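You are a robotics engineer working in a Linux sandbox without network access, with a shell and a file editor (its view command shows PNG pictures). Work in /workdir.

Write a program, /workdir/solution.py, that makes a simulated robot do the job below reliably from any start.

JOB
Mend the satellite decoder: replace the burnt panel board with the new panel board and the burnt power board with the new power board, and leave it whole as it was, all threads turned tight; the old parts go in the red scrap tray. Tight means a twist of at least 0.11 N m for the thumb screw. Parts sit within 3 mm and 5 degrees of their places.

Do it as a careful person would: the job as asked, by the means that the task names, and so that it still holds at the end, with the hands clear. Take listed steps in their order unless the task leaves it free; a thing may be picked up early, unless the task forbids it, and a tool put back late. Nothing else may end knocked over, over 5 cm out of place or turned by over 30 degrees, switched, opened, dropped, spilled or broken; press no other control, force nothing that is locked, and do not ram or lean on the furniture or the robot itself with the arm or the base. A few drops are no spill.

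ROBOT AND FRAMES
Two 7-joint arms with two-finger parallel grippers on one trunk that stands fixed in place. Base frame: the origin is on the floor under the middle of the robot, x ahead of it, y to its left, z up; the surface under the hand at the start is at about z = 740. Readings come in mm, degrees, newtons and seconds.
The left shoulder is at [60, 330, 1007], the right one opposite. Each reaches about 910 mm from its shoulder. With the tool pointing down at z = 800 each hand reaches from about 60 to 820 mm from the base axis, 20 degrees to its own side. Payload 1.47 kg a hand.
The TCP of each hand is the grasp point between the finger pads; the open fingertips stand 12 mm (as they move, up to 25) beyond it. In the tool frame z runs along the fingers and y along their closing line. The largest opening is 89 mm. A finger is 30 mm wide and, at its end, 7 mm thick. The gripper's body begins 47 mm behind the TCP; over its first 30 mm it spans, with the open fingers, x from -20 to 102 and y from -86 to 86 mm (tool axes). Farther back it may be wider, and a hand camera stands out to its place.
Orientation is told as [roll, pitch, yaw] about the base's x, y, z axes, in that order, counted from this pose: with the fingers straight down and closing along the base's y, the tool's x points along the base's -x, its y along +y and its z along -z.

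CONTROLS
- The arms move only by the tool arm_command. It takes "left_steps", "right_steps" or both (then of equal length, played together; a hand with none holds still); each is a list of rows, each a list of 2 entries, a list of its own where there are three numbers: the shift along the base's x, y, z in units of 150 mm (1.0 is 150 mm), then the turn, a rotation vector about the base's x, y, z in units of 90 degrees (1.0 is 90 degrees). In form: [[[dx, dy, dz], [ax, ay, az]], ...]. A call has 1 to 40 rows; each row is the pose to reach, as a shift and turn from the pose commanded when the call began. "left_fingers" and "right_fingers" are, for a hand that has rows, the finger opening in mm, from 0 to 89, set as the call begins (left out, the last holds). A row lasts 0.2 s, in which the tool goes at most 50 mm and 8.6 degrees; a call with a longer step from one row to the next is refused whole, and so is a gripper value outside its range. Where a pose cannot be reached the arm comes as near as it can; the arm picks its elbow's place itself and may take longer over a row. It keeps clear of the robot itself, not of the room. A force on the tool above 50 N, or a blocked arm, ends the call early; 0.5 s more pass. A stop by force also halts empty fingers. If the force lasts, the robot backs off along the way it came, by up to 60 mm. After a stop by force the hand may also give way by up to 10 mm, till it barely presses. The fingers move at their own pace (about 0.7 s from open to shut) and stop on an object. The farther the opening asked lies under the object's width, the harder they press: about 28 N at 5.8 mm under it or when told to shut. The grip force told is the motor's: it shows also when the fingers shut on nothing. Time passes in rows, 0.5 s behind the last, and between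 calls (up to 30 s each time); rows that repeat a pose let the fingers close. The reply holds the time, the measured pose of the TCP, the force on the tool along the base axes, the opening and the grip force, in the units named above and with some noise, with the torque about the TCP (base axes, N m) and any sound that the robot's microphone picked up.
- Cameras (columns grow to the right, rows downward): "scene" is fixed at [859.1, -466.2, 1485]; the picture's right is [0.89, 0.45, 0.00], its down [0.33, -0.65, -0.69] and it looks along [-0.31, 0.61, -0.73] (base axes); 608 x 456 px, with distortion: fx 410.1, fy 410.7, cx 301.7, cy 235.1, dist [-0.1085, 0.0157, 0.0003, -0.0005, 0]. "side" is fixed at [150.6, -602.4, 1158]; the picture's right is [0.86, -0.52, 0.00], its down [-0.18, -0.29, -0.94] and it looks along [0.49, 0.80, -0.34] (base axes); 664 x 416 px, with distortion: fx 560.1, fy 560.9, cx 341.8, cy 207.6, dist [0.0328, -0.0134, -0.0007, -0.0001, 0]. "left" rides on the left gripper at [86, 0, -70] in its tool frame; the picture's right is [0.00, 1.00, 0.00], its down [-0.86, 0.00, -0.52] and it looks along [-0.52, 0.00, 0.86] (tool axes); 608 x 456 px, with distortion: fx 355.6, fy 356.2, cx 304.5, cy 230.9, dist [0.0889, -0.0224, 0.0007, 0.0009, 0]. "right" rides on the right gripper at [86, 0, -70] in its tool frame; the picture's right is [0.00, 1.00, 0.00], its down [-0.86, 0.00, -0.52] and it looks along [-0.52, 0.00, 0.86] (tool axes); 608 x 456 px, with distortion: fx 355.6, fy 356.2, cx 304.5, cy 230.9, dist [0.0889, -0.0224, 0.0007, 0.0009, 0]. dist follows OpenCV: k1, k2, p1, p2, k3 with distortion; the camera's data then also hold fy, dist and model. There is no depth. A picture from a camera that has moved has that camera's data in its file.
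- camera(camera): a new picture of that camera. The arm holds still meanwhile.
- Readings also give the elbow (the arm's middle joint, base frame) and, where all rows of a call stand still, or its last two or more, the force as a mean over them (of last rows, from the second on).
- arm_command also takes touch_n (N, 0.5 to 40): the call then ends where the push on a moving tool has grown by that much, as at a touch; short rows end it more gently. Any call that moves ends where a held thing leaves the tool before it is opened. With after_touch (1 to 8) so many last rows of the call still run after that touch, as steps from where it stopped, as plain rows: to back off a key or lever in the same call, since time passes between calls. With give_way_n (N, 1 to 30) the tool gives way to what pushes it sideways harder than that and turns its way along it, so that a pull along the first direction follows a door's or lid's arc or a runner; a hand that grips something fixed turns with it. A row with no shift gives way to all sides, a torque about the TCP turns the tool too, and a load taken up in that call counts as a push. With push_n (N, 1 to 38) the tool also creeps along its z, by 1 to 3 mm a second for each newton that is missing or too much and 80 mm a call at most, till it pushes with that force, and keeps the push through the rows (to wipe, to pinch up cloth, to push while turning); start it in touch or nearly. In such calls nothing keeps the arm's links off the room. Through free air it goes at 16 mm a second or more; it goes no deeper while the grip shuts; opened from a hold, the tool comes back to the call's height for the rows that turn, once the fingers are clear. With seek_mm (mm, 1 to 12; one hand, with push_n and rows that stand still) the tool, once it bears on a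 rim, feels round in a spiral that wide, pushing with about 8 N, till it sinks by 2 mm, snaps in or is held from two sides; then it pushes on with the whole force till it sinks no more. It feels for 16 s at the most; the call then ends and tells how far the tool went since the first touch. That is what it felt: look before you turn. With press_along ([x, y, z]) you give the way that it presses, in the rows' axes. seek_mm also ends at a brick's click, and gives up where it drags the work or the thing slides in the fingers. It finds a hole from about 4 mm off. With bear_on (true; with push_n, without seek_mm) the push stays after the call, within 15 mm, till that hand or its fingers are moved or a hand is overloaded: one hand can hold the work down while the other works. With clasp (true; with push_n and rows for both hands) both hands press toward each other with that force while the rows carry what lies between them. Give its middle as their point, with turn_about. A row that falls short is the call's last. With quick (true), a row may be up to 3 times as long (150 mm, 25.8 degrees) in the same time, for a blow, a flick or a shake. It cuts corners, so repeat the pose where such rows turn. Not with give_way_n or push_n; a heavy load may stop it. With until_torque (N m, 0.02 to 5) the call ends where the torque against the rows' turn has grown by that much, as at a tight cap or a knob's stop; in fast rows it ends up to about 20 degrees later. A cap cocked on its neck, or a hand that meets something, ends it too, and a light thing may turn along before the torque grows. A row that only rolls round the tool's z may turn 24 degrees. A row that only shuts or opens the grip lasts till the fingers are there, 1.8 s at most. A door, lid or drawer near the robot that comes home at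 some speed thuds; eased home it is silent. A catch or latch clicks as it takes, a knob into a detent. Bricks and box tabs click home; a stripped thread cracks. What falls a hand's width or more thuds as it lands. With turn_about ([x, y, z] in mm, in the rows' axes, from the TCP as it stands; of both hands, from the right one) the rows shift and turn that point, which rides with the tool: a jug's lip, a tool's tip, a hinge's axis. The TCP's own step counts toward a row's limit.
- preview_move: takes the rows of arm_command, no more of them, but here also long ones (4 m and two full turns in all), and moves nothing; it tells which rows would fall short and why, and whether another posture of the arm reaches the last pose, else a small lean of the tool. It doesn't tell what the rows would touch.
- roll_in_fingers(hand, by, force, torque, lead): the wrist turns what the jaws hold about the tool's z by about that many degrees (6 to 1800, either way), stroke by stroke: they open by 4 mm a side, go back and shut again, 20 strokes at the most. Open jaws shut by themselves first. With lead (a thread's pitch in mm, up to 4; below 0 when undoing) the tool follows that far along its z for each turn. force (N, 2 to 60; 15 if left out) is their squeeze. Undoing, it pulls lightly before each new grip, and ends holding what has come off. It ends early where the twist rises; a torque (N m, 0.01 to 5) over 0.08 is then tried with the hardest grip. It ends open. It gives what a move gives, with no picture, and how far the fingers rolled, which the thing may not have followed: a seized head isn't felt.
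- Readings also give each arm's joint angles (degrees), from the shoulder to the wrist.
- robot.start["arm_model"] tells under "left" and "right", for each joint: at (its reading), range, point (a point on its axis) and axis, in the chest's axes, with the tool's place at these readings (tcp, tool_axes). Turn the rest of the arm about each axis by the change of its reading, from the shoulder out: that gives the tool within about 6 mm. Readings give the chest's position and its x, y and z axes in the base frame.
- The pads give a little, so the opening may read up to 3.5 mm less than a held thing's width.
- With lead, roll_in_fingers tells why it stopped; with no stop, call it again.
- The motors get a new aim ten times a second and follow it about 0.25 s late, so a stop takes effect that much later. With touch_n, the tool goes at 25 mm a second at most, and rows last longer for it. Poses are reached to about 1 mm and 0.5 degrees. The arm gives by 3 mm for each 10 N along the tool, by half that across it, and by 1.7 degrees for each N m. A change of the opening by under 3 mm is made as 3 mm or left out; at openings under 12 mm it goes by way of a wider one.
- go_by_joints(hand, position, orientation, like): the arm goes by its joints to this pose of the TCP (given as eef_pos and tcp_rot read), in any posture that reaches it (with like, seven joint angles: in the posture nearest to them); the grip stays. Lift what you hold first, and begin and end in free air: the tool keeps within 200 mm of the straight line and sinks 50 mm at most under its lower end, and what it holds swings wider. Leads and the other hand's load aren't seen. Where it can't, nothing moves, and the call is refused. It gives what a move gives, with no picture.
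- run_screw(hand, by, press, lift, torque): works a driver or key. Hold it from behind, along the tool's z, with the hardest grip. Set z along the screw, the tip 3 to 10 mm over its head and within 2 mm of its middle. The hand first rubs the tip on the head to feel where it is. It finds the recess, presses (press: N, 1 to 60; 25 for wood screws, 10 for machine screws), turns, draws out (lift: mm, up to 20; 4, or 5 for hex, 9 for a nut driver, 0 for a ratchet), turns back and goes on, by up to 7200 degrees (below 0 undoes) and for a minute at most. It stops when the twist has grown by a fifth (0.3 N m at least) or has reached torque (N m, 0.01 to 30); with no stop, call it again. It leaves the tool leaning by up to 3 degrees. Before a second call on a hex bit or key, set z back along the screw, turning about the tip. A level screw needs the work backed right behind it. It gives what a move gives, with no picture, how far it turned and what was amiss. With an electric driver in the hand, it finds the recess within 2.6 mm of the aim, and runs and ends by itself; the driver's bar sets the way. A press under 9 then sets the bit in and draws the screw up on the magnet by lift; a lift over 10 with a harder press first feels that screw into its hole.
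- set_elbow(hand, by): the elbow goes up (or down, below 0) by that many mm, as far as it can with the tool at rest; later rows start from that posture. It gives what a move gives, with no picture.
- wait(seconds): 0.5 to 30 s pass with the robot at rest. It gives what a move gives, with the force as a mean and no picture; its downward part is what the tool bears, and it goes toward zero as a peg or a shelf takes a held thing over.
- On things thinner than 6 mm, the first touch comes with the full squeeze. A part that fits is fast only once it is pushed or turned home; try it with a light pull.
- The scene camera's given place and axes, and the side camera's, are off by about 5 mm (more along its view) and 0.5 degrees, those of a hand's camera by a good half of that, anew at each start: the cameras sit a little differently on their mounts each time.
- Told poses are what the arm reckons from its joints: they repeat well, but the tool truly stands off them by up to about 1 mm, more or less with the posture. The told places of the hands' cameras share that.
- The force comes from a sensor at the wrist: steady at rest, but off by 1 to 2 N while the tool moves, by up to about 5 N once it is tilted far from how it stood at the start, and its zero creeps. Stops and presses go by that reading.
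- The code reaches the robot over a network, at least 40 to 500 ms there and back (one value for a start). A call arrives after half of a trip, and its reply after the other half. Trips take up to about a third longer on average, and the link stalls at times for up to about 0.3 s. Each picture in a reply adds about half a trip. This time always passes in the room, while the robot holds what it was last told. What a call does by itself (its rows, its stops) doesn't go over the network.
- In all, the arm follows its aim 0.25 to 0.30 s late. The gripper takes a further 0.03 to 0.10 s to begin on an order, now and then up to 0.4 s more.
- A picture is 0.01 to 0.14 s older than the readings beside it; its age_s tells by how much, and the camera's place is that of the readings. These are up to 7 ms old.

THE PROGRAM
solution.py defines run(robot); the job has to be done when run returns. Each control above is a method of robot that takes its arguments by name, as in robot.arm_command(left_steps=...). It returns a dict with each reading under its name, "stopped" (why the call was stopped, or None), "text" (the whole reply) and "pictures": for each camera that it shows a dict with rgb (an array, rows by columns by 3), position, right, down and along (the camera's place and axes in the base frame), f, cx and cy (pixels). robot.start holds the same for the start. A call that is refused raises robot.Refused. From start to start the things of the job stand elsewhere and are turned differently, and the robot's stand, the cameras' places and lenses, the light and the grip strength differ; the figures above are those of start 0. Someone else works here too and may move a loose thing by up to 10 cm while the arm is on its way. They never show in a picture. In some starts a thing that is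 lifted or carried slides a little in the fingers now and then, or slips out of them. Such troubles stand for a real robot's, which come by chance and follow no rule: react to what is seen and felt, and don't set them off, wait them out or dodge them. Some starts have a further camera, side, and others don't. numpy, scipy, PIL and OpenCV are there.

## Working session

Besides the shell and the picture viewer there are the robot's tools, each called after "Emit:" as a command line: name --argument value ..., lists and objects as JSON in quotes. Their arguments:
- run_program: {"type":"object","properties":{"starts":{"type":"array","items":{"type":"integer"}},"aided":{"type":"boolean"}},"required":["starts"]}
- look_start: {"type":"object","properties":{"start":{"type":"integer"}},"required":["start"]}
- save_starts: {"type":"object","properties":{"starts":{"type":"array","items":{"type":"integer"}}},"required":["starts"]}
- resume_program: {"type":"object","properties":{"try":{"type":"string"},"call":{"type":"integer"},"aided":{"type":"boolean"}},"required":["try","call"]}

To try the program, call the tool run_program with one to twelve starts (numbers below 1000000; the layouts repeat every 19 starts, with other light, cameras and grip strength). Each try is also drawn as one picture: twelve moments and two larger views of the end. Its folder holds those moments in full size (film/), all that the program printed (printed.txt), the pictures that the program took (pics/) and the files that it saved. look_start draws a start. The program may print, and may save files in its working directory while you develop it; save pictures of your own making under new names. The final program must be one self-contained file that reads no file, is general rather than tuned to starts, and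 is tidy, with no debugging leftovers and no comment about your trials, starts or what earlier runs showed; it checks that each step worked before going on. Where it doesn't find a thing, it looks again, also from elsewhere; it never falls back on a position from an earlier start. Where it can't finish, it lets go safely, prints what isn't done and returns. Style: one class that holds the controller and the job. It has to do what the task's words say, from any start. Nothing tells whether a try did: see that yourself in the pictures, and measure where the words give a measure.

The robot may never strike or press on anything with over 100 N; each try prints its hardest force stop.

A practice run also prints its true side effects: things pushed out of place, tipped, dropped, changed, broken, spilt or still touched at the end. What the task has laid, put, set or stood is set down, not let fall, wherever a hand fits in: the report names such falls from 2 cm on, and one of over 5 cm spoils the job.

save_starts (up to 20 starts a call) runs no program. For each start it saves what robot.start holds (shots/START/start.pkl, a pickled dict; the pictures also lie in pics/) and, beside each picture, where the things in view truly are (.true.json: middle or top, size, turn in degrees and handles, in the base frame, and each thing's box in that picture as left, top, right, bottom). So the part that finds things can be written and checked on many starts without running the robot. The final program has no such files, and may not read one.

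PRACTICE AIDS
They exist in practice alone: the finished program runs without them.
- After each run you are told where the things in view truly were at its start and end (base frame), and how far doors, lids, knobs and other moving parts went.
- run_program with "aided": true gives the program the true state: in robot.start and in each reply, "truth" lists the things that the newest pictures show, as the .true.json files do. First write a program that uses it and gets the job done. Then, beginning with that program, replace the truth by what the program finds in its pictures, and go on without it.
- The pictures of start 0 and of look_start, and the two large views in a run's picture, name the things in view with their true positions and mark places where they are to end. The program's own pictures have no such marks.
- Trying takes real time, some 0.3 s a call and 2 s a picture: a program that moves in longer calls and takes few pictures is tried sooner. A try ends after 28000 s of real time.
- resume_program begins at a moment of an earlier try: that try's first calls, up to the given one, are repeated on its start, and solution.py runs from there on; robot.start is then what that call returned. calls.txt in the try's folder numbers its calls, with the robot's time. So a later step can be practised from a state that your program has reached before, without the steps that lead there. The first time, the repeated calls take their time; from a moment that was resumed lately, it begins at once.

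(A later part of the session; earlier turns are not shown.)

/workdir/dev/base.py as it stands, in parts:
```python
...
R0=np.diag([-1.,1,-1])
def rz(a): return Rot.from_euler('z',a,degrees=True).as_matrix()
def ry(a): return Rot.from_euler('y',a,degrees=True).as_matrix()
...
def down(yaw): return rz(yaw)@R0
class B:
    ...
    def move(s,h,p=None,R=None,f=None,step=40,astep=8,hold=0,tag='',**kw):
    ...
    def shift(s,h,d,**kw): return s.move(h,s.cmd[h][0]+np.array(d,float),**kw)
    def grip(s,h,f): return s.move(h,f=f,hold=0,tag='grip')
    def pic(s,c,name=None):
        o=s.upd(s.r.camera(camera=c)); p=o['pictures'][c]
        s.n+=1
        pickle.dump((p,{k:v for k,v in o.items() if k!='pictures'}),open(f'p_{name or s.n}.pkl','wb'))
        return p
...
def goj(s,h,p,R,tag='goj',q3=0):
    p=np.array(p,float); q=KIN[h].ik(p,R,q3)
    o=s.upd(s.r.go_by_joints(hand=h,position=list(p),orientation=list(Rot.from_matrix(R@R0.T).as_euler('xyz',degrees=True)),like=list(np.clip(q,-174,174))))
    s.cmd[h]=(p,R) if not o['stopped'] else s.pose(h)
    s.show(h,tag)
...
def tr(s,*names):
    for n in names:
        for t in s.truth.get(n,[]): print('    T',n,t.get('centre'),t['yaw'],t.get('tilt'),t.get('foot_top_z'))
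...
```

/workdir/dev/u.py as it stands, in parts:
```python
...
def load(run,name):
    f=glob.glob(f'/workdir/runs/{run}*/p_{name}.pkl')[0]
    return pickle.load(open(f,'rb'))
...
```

View /workdir/v/a.png

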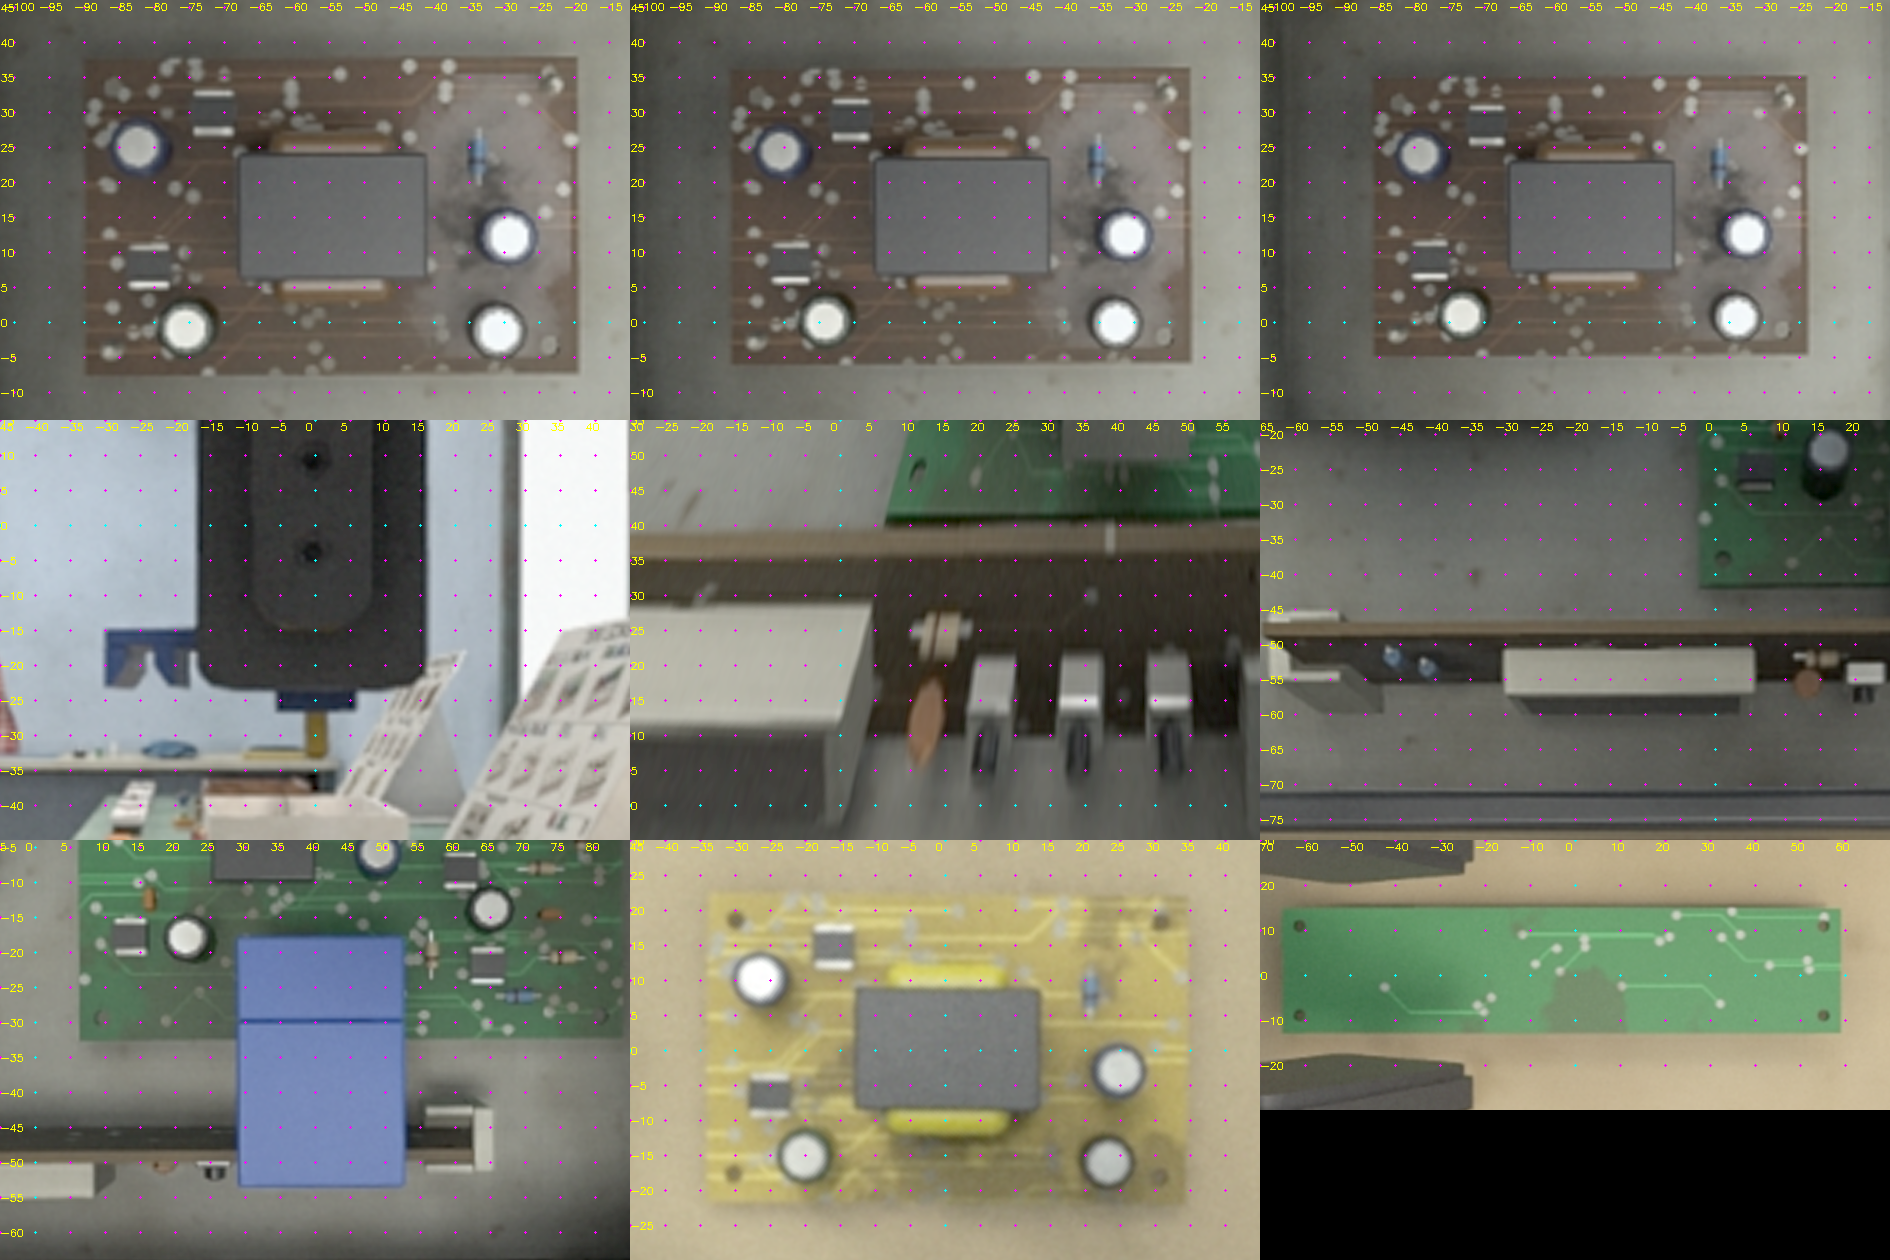

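```bash
cd /workdir
cat > dev/e7.py <<'E'
def run(robot):
    b=B(robot); h='right'; Y=-83.66
    O=np.array([468,35.5,740])+rz(-84)@np.array([-.95,56.93,0])-rz(Y)@np.array([0,58,0])
    D=lambda x,y,z: O+rz(Y)@np.array([x,y,z])
    b.shift('left',[0,80,40]); b.goj('left',[624,410,850],down(87))
    b.goj(h,D(0,-47,110),down(Y))
    for dx,dy in ((0,0),(1.2,0),(-2,0),(0,2.5)):
        b.move(h,D(dx,-47+dy,79),hold=1); b.move(h,D(dx,-47+dy,54),step=2,touch_n=3,tag=f'PANEL {dx} {dy}'); b.move(h,D(dx,-47+dy,79))
    b.move(h,D(0,-47,79),hold=1); b.move(h,D(0,-47,54),step=2,touch_n=3,tag='PANEL'); b.grip(h,12); b.shift(h,[0,0,80]); b.pic(h,'a'); b.tr('new panel board','decoder base')
    b.goj(h,[330,-170,850],down(6))
    g='left'
    b.move(g,[624,410,780.5],f=45); b.grip(g,0); b.shift(g,[0,0,80]); b.pic(g,'w0'); b.tr('new power board')
    b.goj(g,D(-55,17,110),down(Y+90))
    for dx,dy in ((0,0),(1.5,0),(-1.5,0),(0,1.5),(0,-1.5),(0,0)):
        b.move(g,D(-55+dx,17+dy,67),hold=1); b.move(g,D(-55+dx,17+dy,50),step=2,touch_n=3,tag=f'POWER {dx} {dy}')
        if (dx,dy)==(0,0): b.pic(g,'w1'); b.tr('new power board','decoder base')
        b.move(g,D(-55+dx,17+dy,67))
    b.pic(g,'w2');b.move(g,D(-55,17,50),step=2,touch_n=5,tag='POWER'); b.grip(g,36); b.shift(g,[0,0,80]); b.pic(g,'w3'); b.tr('new power board','decoder base')
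    b.goj(g,[400,350,950],down(60))
    T=np.array([316,-172,0.]); Rp=rz(6)@ry(-21)@R0
    b.goj(h,[330,-170,850],down(6)); b.pic(h,'pl0'); b.goj(h,[330,-170,850],down(-84)); b.pic(h,'pl1')
E
cat dev/base.py dev/e7.py > solution.py; python3 - <<'E'
import json,glob,pickle,numpy as np,sys
sys.path.insert(0,'dev')
from base import *
A=[];M=[]
for s in range(19):
    T={(t['name'],str(t.get('centre'))):t for f in glob.glob(f'shots/{s}/pics/*.true.json') for t in json.load(open(f))['things']}
    g=lambda n:[np.array(t['centre']) for k,t in T.items() if k[0]==n]
    yaw=[t['yaw'] for k,t in T.items() if k[0]=='decoder base'][0]; m=np.mean(g('thumb screw'),0)
    A.append(np.r_[rz(-yaw)@(g('vented cover')[0]-m),rz(-yaw)@(g('decoder base')[0]-m)])
    d=pickle.load(open(f'shots/{s}/start.pkl','rb'))
    for h in('left','right'):
        R=Rot.from_euler('xyz',d[h+'_tcp_rot'],degrees=True).as_matrix()@R0; p=d['pictures'][h]
        M.append(np.r_[R.T@(p['position']-d[h+'_eef_pos']),R.T@p['along'],p['cx'],p['dist'][0]])
print(np.mean(A,0).round(2)); print(np.mean(M,0).round(4),np.std(M,0).round(4))
E
```

```text
[ 3.000e-02 -5.695e+01 -1.500e+01 -8.000e-02 -5.747e+01 -2.600e+01]
[ 8.62701e+01 -3.23000e-02 -6.99631e+01 -5.17200e-01 -1.00000e-04
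  8.55900e-01  3.04500e+02  8.89000e-02] [0.5259 0.5963 0.5421 0.001  0.0009 0.0006 0.     0.    ]
```

Emit:
resume_program --try "007_start1" --call 202 --aided true

```text
start 1: the program crashed; ended at 357 s after 3 calls; force stops 0; side effects: sat panel is still touched; picture: runs/008_start1/film.png
truly, at the start (base frame, mm): decoder base middle [468.0, 36.0, 763.0], turned -84.0 degrees; new power board middle [624.0, 410.0, 752.0], turned -3.0 degrees; new panel board middle [628.0, 250.0, 744.0], turned -86.0 degrees; vented cover middle [468.0, 36.0, 774.0], turned -84.0 degrees; thumb screw middle [514.0, 139.0, 789.0], turned -84.0 degrees; thumb screw middle [535.0, -56.0, 789.0], turned -84.0 degrees; red scrap tray top [650.0, -260.0, 744.0], turned -90.0 degrees
truly, at the end (base frame, mm): decoder base middle [468.0, 36.0, 763.0], turned -84.0 degrees; new power board middle [624.0, 410.0, 752.0], turned -3.0 degrees; new panel board middle [400.0, -2.0, 927.0], turned 0.0 degrees; vented cover middle [352.0, -400.0, 764.0], turned -84.0 degrees; link plug middle [316.0, -172.0, 745.0], turned -84.0 degrees; thumb screw middle [402.0, 387.0, 748.0], turned -80.0 degrees; thumb screw middle [418.0, -492.0, 779.0], turned -17.0 degrees; burnt panel board middle [598.0, -260.0, 748.0], turned -91.0 degrees; burnt power board middle [680.0, -260.0, 756.0], turned -90.0 degrees; red scrap tray top [650.0, -260.0, 744.0], turned -90.0 degrees; scrap tray middle [650.0, -260.0, 754.0], turned -90.0 degrees; decoder leaflet middle [861.0, 67.0, 873.0], turned -91.0 degrees
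 t 353.5 rt 108.8 left [444.8, 114.8, 1004.5] [44.9, 0.0, 179.9] F [1.3, -1.3, 0.1] T [0.17, 0.16, -0.18] w 41.9 0.2  []
goj t 356.2 rt 113.4 left [624.4, 410.4, 849.8] [0.0, -0.2, 87.1] F [-0.2, -0.2, 0.4] T [0.01, -0.02, -0.01] w 41.9 0.1  []
Traceback (most recent call last):
  File "solution.py", line 121, in run
    b.goj(h,D(0,-47,110),down(Y))
    ~~~~~^^^^^^^^^^^^^^^^^^^^^^^^
  File "solution.py", line 89, in goj
    o=s.upd(s.r.go_by_joints(hand=h,position=list(p),orientation=list(Rot.from_matrix(R@R0.T).as_euler('xyz',degrees=True)),like=list(np.clip(q,-174,174))))
            ~~~~~~~~~~~~~~~~^^^^^^^^^^^^^^^^^^^^^^^^^^^^^^^^^^^^^^^^^^^^^^^^^^^^^^^^^^^^^^^^^^^^^^^^^^^^^^^^^^^^^^^^^^^^^^^^^^^^^^^^^^^^^^^^^^^^^^^^^^^^^^^
Refused: it found no way there; nothing moved
```

```bash
cd /workdir/dev; grep -E "^(PANEL|POWER|    T|no)" ../runs/008*/printed.txt | cut -c1-130;  tail -1 ../runs/008*/calls.txt
```

```text
204 356.2 s go_by_joints
```

```bash
cd /workdir; ls; ls dev; ls tries 2>/dev/null | head
```

```text
dev
list_truth.py
pics
runs
shots
solution.py
start0
v
ba.py
base.py
e1.py
e2.py
e3.py
e4.py
e5.py
e6.py
e7.py
m.py
t.py
u.py
```

```bash
cd /workdir; cat dev/base.py; echo ------; cat dev/e7.py; echo ------; cat dev/u.py; echo -----; cat dev/m.py
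```

```text
import numpy as np, cv2, pickle, time
from scipy.spatial.transform import Rotation as Rot
T0=time.time()
R0=np.diag([-1.,1,-1])
def rz(a): return Rot.from_euler('z',a,degrees=True).as_matrix()
def ry(a): return Rot.from_euler('y',a,degrees=True).as_matrix()
def rx(a): return Rot.from_euler('x',a,degrees=True).as_matrix()
def down(yaw): return rz(yaw)@R0
class B:
    def __init__(s,robot):
        s.r=robot; s.last=robot.start if 'left_eef_pos' in robot.start else robot.wait(seconds=0.5); s.cmd={h:s.pose(h) for h in('left','right')}; s.n=0
        s.truth={}
        s.upd(robot.start)
    def upd(s,o):
        if 'left_eef_pos' in o: s.last=o
        if o.get('truth'):
            t=o['truth']; t=t['things'] if isinstance(t,dict) else t
            names={}
            for x in t: names.setdefault(x['name'],[]).append(x)
            s.truth.update(names)
        return o
    def pose(s,h):
        return np.array(s.last[h+'_eef_pos'],float),Rot.from_euler('xyz',s.last[h+'_tcp_rot'],degrees=True).as_matrix()@R0
    def show(s,h,tag=''):
        o=s.last
        extra=[l for l in o['text'].split('\n') if not l.startswith(('left_','right_','chest','clock','left joints','right joints','stopped','stops so'))]
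        print(tag,'t',o['clock'],'rt',round(time.time()-T0,1),h,o[h+'_eef_pos'],o[h+'_tcp_rot'],'F',o[h+'_wrist_force'],'T',o[h+'_wrist_torque'],'w',o[h+'_grip_width'],o[h+'_grasp_force'],(o['stopped'] or '')[:90],extra)
    def move(s,h,p=None,R=None,f=None,step=40,astep=8,hold=0,tag='',**kw):
        p0,Ra=s.cmd[h]
        p=p0 if p is None else np.array(p,float); R=Ra if R is None else R
        rv=Rot.from_matrix(R@Ra.T).as_rotvec(degrees=True)
        n=int(max(1,np.ceil(np.linalg.norm(p-p0)/step),np.ceil(np.linalg.norm(rv)/astep)))
        n=min(n,40-hold)
        rows=[[list((p-p0)*k/n/150),list(rv*k/n/90)] for k in range(1,n+1)]
        rows+=[rows[-1]]*hold
        a={h+'_steps':rows}
        if f is not None: a[h+'_fingers']=f
        o=s.upd(s.r.arm_command(**a,**kw))
        s.cmd[h]=(p,R) if not o['stopped'] and 'push_n' not in kw and 'give_way_n' not in kw else s.pose(h)
        s.show(h,tag)
        return o
    def shift(s,h,d,**kw): return s.move(h,s.cmd[h][0]+np.array(d,float),**kw)
    def grip(s,h,f): return s.move(h,f=f,hold=0,tag='grip')
    def pic(s,c,name=None):
        o=s.upd(s.r.camera(camera=c)); p=o['pictures'][c]
        s.n+=1
        pickle.dump((p,{k:v for k,v in o.items() if k!='pictures'}),open(f'p_{name or s.n}.pkl','wb'))
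        return p
    def look(s,h,target,dist,yaw=0,tilt=0,name=None):
        """tilt: the camera's angle from the vertical"""
        R=rz(yaw)@ry(31.1-tilt)@R0
        al=R@np.array([-.516,0,.8565])
        p=np.array(target,float)-al*dist-R@np.array([86,0,-70.])
        s.move(h,p,R,tag='look')
        return s.pic(h,name)

def axrot(a,t):
    x,y,z=a; c,s=np.cos(t),np.sin(t); K=np.array([[0,-z,y],[z,0,-x],[-y,x,0]])
    return np.eye(3)+s*K+(1-c)*K@K
class Kin:
    def __init__(s,m,chest):
        s.at=np.array(m['at']); s.rng=np.array(m['range']); s.P=np.array(m['point'])+chest
        s.A=np.array(m['axis']); s.A/=np.linalg.norm(s.A,axis=1)[:,None]
        s.tcp=np.array(m['tcp'])+chest; s.R=Rot.from_matrix(np.array(m['tool_axes']).T).as_matrix()
    def fk(s,q):
        R=np.eye(3); t=np.zeros(3); P=[];A=[]
        for i in range(7):
            P.append(R@s.P[i]+t); A.append(R@s.A[i])
            Ri=axrot(s.A[i],np.radians(q[i]-s.at[i])); t=t+R@(s.P[i]-Ri@s.P[i]); R=R@Ri
        return R@s.tcp+t,R@s.R,np.array(P),np.array(A)
    def ik(s,p,R,q3=0,seed=None):
        d=p-s.P[0]; az=np.degrees(np.arctan2(d[1],d[0]))
        q=np.array([az*s.A[0][2],10,q3,90,0,80,0.]) if seed is None else np.array(seed,float)
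        if seed is None:
            _,Rq,_,A=s.fk(q); x=R[:,0]; q[6]=np.degrees(np.arctan2(np.cross(Rq[:,0],x)@A[6],Rq[:,0]@x))
        free=[0,1,3,4,5,6]
        for it in range(60):
            pq,Rq,P,A=s.fk(q)
            e=np.r_[(p-pq)/300,Rot.from_matrix(R@Rq.T).as_rotvec()]
            if np.abs(e).max()<1e-4:
                q[6]=(q[6]+180)%360-180; return q
            J=np.c_[np.cross(A,pq-P)/300,A].T[:,free]
            dq=np.linalg.solve(J.T@J+1e-4*np.eye(6),J.T@e); dq*=min(1,.35/np.abs(dq).max()); q[free]+=np.degrees(dq)
        return None
MODEL={'left': {'at': [61.46, -28.06, -23.4, 120.78, -10.81, 85.4, -138.57], 'range': [[-175.0, 175.0], [-116.0, 118.0], [-175.0, 175.0], [-3.0, 181.0], [-175.0, 175.0], [-95.0, 178.0], [-175.0, 175.0]], 'point': [[60.0, 330.0, 0.0], [60.0, 330.0, 0.0], [-5.9, 451.1, 258.6], [32.8, 423.7, 281.2], [302.9, 204.6, 329.5], [302.9, 204.6, 329.5], [359.9, 154.3, 232.4]], 'axis': [[0.0, 0.0, -1.0], [0.8785, 0.4778, 0.0], [0.2248, -0.4133, -0.8824], [0.6388, 0.7464, -0.1868], [-0.7472, 0.6597, 0.0807], [0.6619, 0.7496, 0.0001], [0.0002, -0.0004, 1.0]], 'slides': [False, False, False, False, False, False, False], 'tcp': [359.8, 154.4, 82.6], 'tool_axes': [[-1.0, 0.0002, 0.0002], [0.0002, 1.0, 0.0004], [-0.0002, 0.0004, -1.0]]}, 'right': {'at': [48.51, -18.53, -11.31, 115.48, -3.62, 82.73, -141.76], 'range': [[-175.0, 175.0], [-116.0, 118.0], [-175.0, 175.0], [-3.0, 181.0], [-175.0, 175.0], [-95.0, 178.0], [-175.0, 175.0]], 'point': [[60.0, -330.0, 0.0], [60.0, -330.0, 0.0], [-1.7, -399.7, 277.8], [38.4, -370.0, 294.2], [315.9, -157.5, 327.5], [315.9, -157.5, 327.5], [375.6, -110.5, 230.5]], 'axis': [[0.0, 0.0, 1.0], [-0.7491, 0.6624, 0.0], [-0.2105, -0.238, 0.9482], [-0.6114, 0.7888, 0.0623], [0.7792, 0.6139, -0.1266], [-0.6189,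 0.7854, -0.0003], [0.0002, -0.0003, -1.0]], 'slides': [False, False, False, False, False, False, False], 'tcp': [375.7, -110.5, 80.7], 'tool_axes': [[-1.0, 0.0001, -0.0002], [0.0001, 1.0, -0.0003], [0.0002, -0.0003, -1.0]]}}
KIN={h:Kin(MODEL[h],np.array([0,0,1007.])) for h in MODEL}
def goj(s,h,p,R,tag='goj',q3=0):
    p=np.array(p,float); q=KIN[h].ik(p,R,q3)
    o=s.upd(s.r.go_by_joints(hand=h,position=list(p),orientation=list(Rot.from_matrix(R@R0.T).as_euler('xyz',degrees=True)),like=list(np.clip(q,-174,174))))
    s.cmd[h]=(p,R) if not o['stopped'] else s.pose(h)
    s.show(h,tag)
B.goj=goj
def roll(s,h,**kw):
    o=s.upd(s.r.roll_in_fingers(hand=h,**kw)); s.cmd[h]=s.pose(h); s.show(h,'roll'+str(kw)); return o
B.roll=roll
def tr(s,*names):
    for n in names:
        for t in s.truth.get(n,[]): print('    T',n,t.get('centre'),t['yaw'],t.get('tilt'),t.get('foot_top_z'))
B.tr=tr
def twist(s,h,ang,dz,f,wait,astep=24,hold=0,**kw):
    p,R=s.cmd[h]; n=int(np.ceil(abs(ang)/astep))
    rows=[[[0,0,0],[0,0,0]]]*wait+[[[0,0,dz*k/n/150],[0,0,ang*k/n/90]] for k in range(1,n+1)]
    rows+=[rows[-1]]*hold
    o=s.upd(s.r.arm_command(**{h+'_steps':rows,h+'_fingers':f},**kw))
    s.cmd[h]=(p+[0,0,dz],rz(ang)@R) if not o['stopped'] else s.pose(h)
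    s.show(h,f'twist{ang}'); print('     ',o[h+'_joint angles']); return o
B.twist=twist
def lookj(s,h,target,dist,yaw=0,tilt=0,name=None):
    R=rz(yaw)@ry(31.1-tilt)@R0
    al=R@np.array([-.516,0,.8565])
    p=np.array(target,float)-al*dist-R@np.array([86,0,-70.])
    try: s.goj(h,p,R,tag='look')
    except Exception as e: print('no',name,e); return
    return s.pic(h,name)
B.lookj=lookj
------
def run(robot):
    b=B(robot); h='right'; Y=-83.66
    O=np.array([468,35.5,740])+rz(-84)@np.array([-.95,56.93,0])-rz(Y)@np.array([0,58,0])
    D=lambda x,y,z: O+rz(Y)@np.array([x,y,z])
    b.shift('left',[0,80,40]); b.goj('left',[624,410,850],down(87))
    b.goj(h,D(0,-47,110),down(Y))
    for dx,dy in ((0,0),(1.2,0),(-2,0),(0,2.5)):
        b.move(h,D(dx,-47+dy,79),hold=1); b.move(h,D(dx,-47+dy,54),step=2,touch_n=3,tag=f'PANEL {dx} {dy}'); b.move(h,D(dx,-47+dy,79))
    b.move(h,D(0,-47,79),hold=1); b.move(h,D(0,-47,54),step=2,touch_n=3,tag='PANEL'); b.grip(h,12); b.shift(h,[0,0,80]); b.pic(h,'a'); b.tr('new panel board','decoder base')
    b.goj(h,[330,-170,850],down(6))
    g='left'
    b.move(g,[624,410,780.5],f=45); b.grip(g,0); b.shift(g,[0,0,80]); b.pic(g,'w0'); b.tr('new power board')
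    b.goj(g,D(-55,17,110),down(Y+90))
    for dx,dy in ((0,0),(1.5,0),(-1.5,0),(0,1.5),(0,-1.5),(0,0)):
        b.move(g,D(-55+dx,17+dy,67),hold=1); b.move(g,D(-55+dx,17+dy,50),step=2,touch_n=3,tag=f'POWER {dx} {dy}')
        if (dx,dy)==(0,0): b.pic(g,'w1'); b.tr('new power board','decoder base')
        b.move(g,D(-55+dx,17+dy,67))
    b.pic(g,'w2');b.move(g,D(-55,17,50),step=2,touch_n=5,tag='POWER'); b.grip(g,36); b.shift(g,[0,0,80]); b.pic(g,'w3'); b.tr('new power board','decoder base')
    b.goj(g,[400,350,950],down(60))
    T=np.array([316,-172,0.]); Rp=rz(6)@ry(-21)@R0
    b.goj(h,[330,-170,850],down(6)); b.pic(h,'pl0'); b.goj(h,[330,-170,850],down(-84)); b.pic(h,'pl1')
------
import cv2,numpy as np,pickle,glob,json,os
def load(run,name):
    f=glob.glob(f'/workdir/runs/{run}*/p_{name}.pkl')[0]
    return pickle.load(open(f,'rb'))
def bgr(p): return np.ascontiguousarray(p['rgb'][:,:,::-1])
def sheet(ims,cols,out,labels=None):
    H=max(i.shape[0] for i in ims); W=max(i.shape[1] for i in ims)
    rows=(len(ims)+cols-1)//cols
    S=np.zeros((rows*H,cols*W,3),np.uint8)
    for k,i in enumerate(ims):
        if i.ndim==2: i=cv2.cvtColor(i,cv2.COLOR_GRAY2BGR)
        i=i.copy()
        if labels: cv2.putText(i,str(labels[k]),(3,14),0,0.5,(0,255,255),1)
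        S[k//cols*H:k//cols*H+i.shape[0],k%cols*W:k%cols*W+i.shape[1]]=i
    cv2.imwrite('/workdir/v/'+out+'.png',S)
def proj(p,X):
    X=np.asarray(X,float); d=X-np.array(p['position'])
    z=d@np.array(p['along']); x=d@np.array(p['right'])/z; y=d@np.array(p['down'])/z
    k1,k2,p1,p2,k3=p['dist']; r=np.minimum(x*x+y*y,2.0); g=1+k1*r+k2*r*r+k3*r**3
    return np.stack([p['f']*(x*g+2*p1*x*y+p2*(r+2*x*x))+p['cx'],p['fy']*(y*g+p1*(r+2*y*y)+2*p2*x*y)+p['cy']],-1)
def ray(p,uv):
    K=np.array([[p['f'],0,p['cx']],[0,p['fy'],p['cy']],[0,0,1]])
    n=cv2.undistortPoints(np.asarray(uv,float).reshape(-1,1,2),K,np.array(p['dist'],float)).reshape(-1,2)
    return n[:,:1]*np.array(p['right'])+n[:,1:]*np.array(p['down'])+np.array(p['along'])
def onz(p,uv,z):
    r=ray(p,uv); o=np.array(p['position']); return o+r*((z-o[2])/r[:,2:])
def ortho(p,c,yaw,w,h,res):
    """plan view; picture right = local x, picture up = local y"""
    a=np.radians(yaw); ex=np.array([np.cos(a),np.sin(a),0]); ey=np.array([-np.sin(a),np.cos(a),0])
    return plane(p,c,ex,ey,w,h,res)
def plane(p,c,ex,ey,w,h,res):
    u,v=np.meshgrid((np.arange(int(w*res))+.5)/res-w/2,h/2-(np.arange(int(h*res))+.5)/res)
    m=proj(p,np.array(c,float)+u[...,None]*ex+v[...,None]*ey).astype(np.float32)
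    return cv2.remap(bgr(p),m[...,0],m[...,1],cv2.INTER_CUBIC)
def grid(im,w,h,res,step=10,c0=(0,0)):
    im=im.copy()
    for x in range(-1000,1000,step):
        for y in range(-1000,1000,step):
            u=int((x-c0[0]+w/2)*res); v=int((h/2-y+c0[1])*res)
            if 0<=u<im.shape[1] and 0<=v<im.shape[0]:
                cv2.circle(im,(u,v),1,(255,0,255) if x and y else (255,255,0),-1)
                if v<step*res: cv2.putText(im,str(x),(u-10,10),0,0.35,(0,255,255),1)
                if u<step*res: cv2.putText(im,str(y),(0,v+4),0,0.35,(0,255,255),1)
    return im
def loadpic(f):
    p=json.load(open(f[:-4]+'.json')); p={k:(np.array(v) if isinstance(v,list) else v) for k,v in p.items()}; p['rgb']=cv2.imread(f)[:,:,::-1].copy(); return p
def tri(obs):
    A=np.zeros((3,3));b=np.zeros(3)
    for p,uv in obs:
        r=ray(p,uv)[0]; r/=np.linalg.norm(r); M=np.eye(3)-np.outer(r,r); A+=M; b+=M@p['position']
    return np.linalg.solve(A,b)
-----
from ba import *
MR=np.array([-0.77, 1.02, 2.73, -0.16, 0.03, -0.07])
L=lambda r,n: corr(load(r,n)[0],MR)
C=np.array([468,35.5,740.]); Y=-84
Rz=Rot.from_euler('z',Y,degrees=True).as_matrix()
def view(r,n,x,y,z,w,h,res,step=5): 
    im=ortho(L(r,n),C+Rz@[x,y,z],Y,w,h,res); im=(255*(im/255.)**.7).astype(np.uint8)
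    return grid(im,w,h,res,step,(x,y))
def clicks(tiles,cols,pts,T=None):
    W=max(int(t[5]*t[7]) for t in tiles); H=max(int(t[6]*t[7]) for t in tiles); out={}
    for name,cl in pts.items():
        obs=[]
        for u,v in cl:
            r,n,x,y,z,w,h,res=tiles[v//H*cols+u//W]; p=L(r,n)
            obs.append((p,proj(p,C+Rz@[x+(u%W+.5)/res-w/2,y+h/2-(v%H+.5)/res,z])))
        out[name]=Rz.T@(tri(obs)-C)
    return out
```

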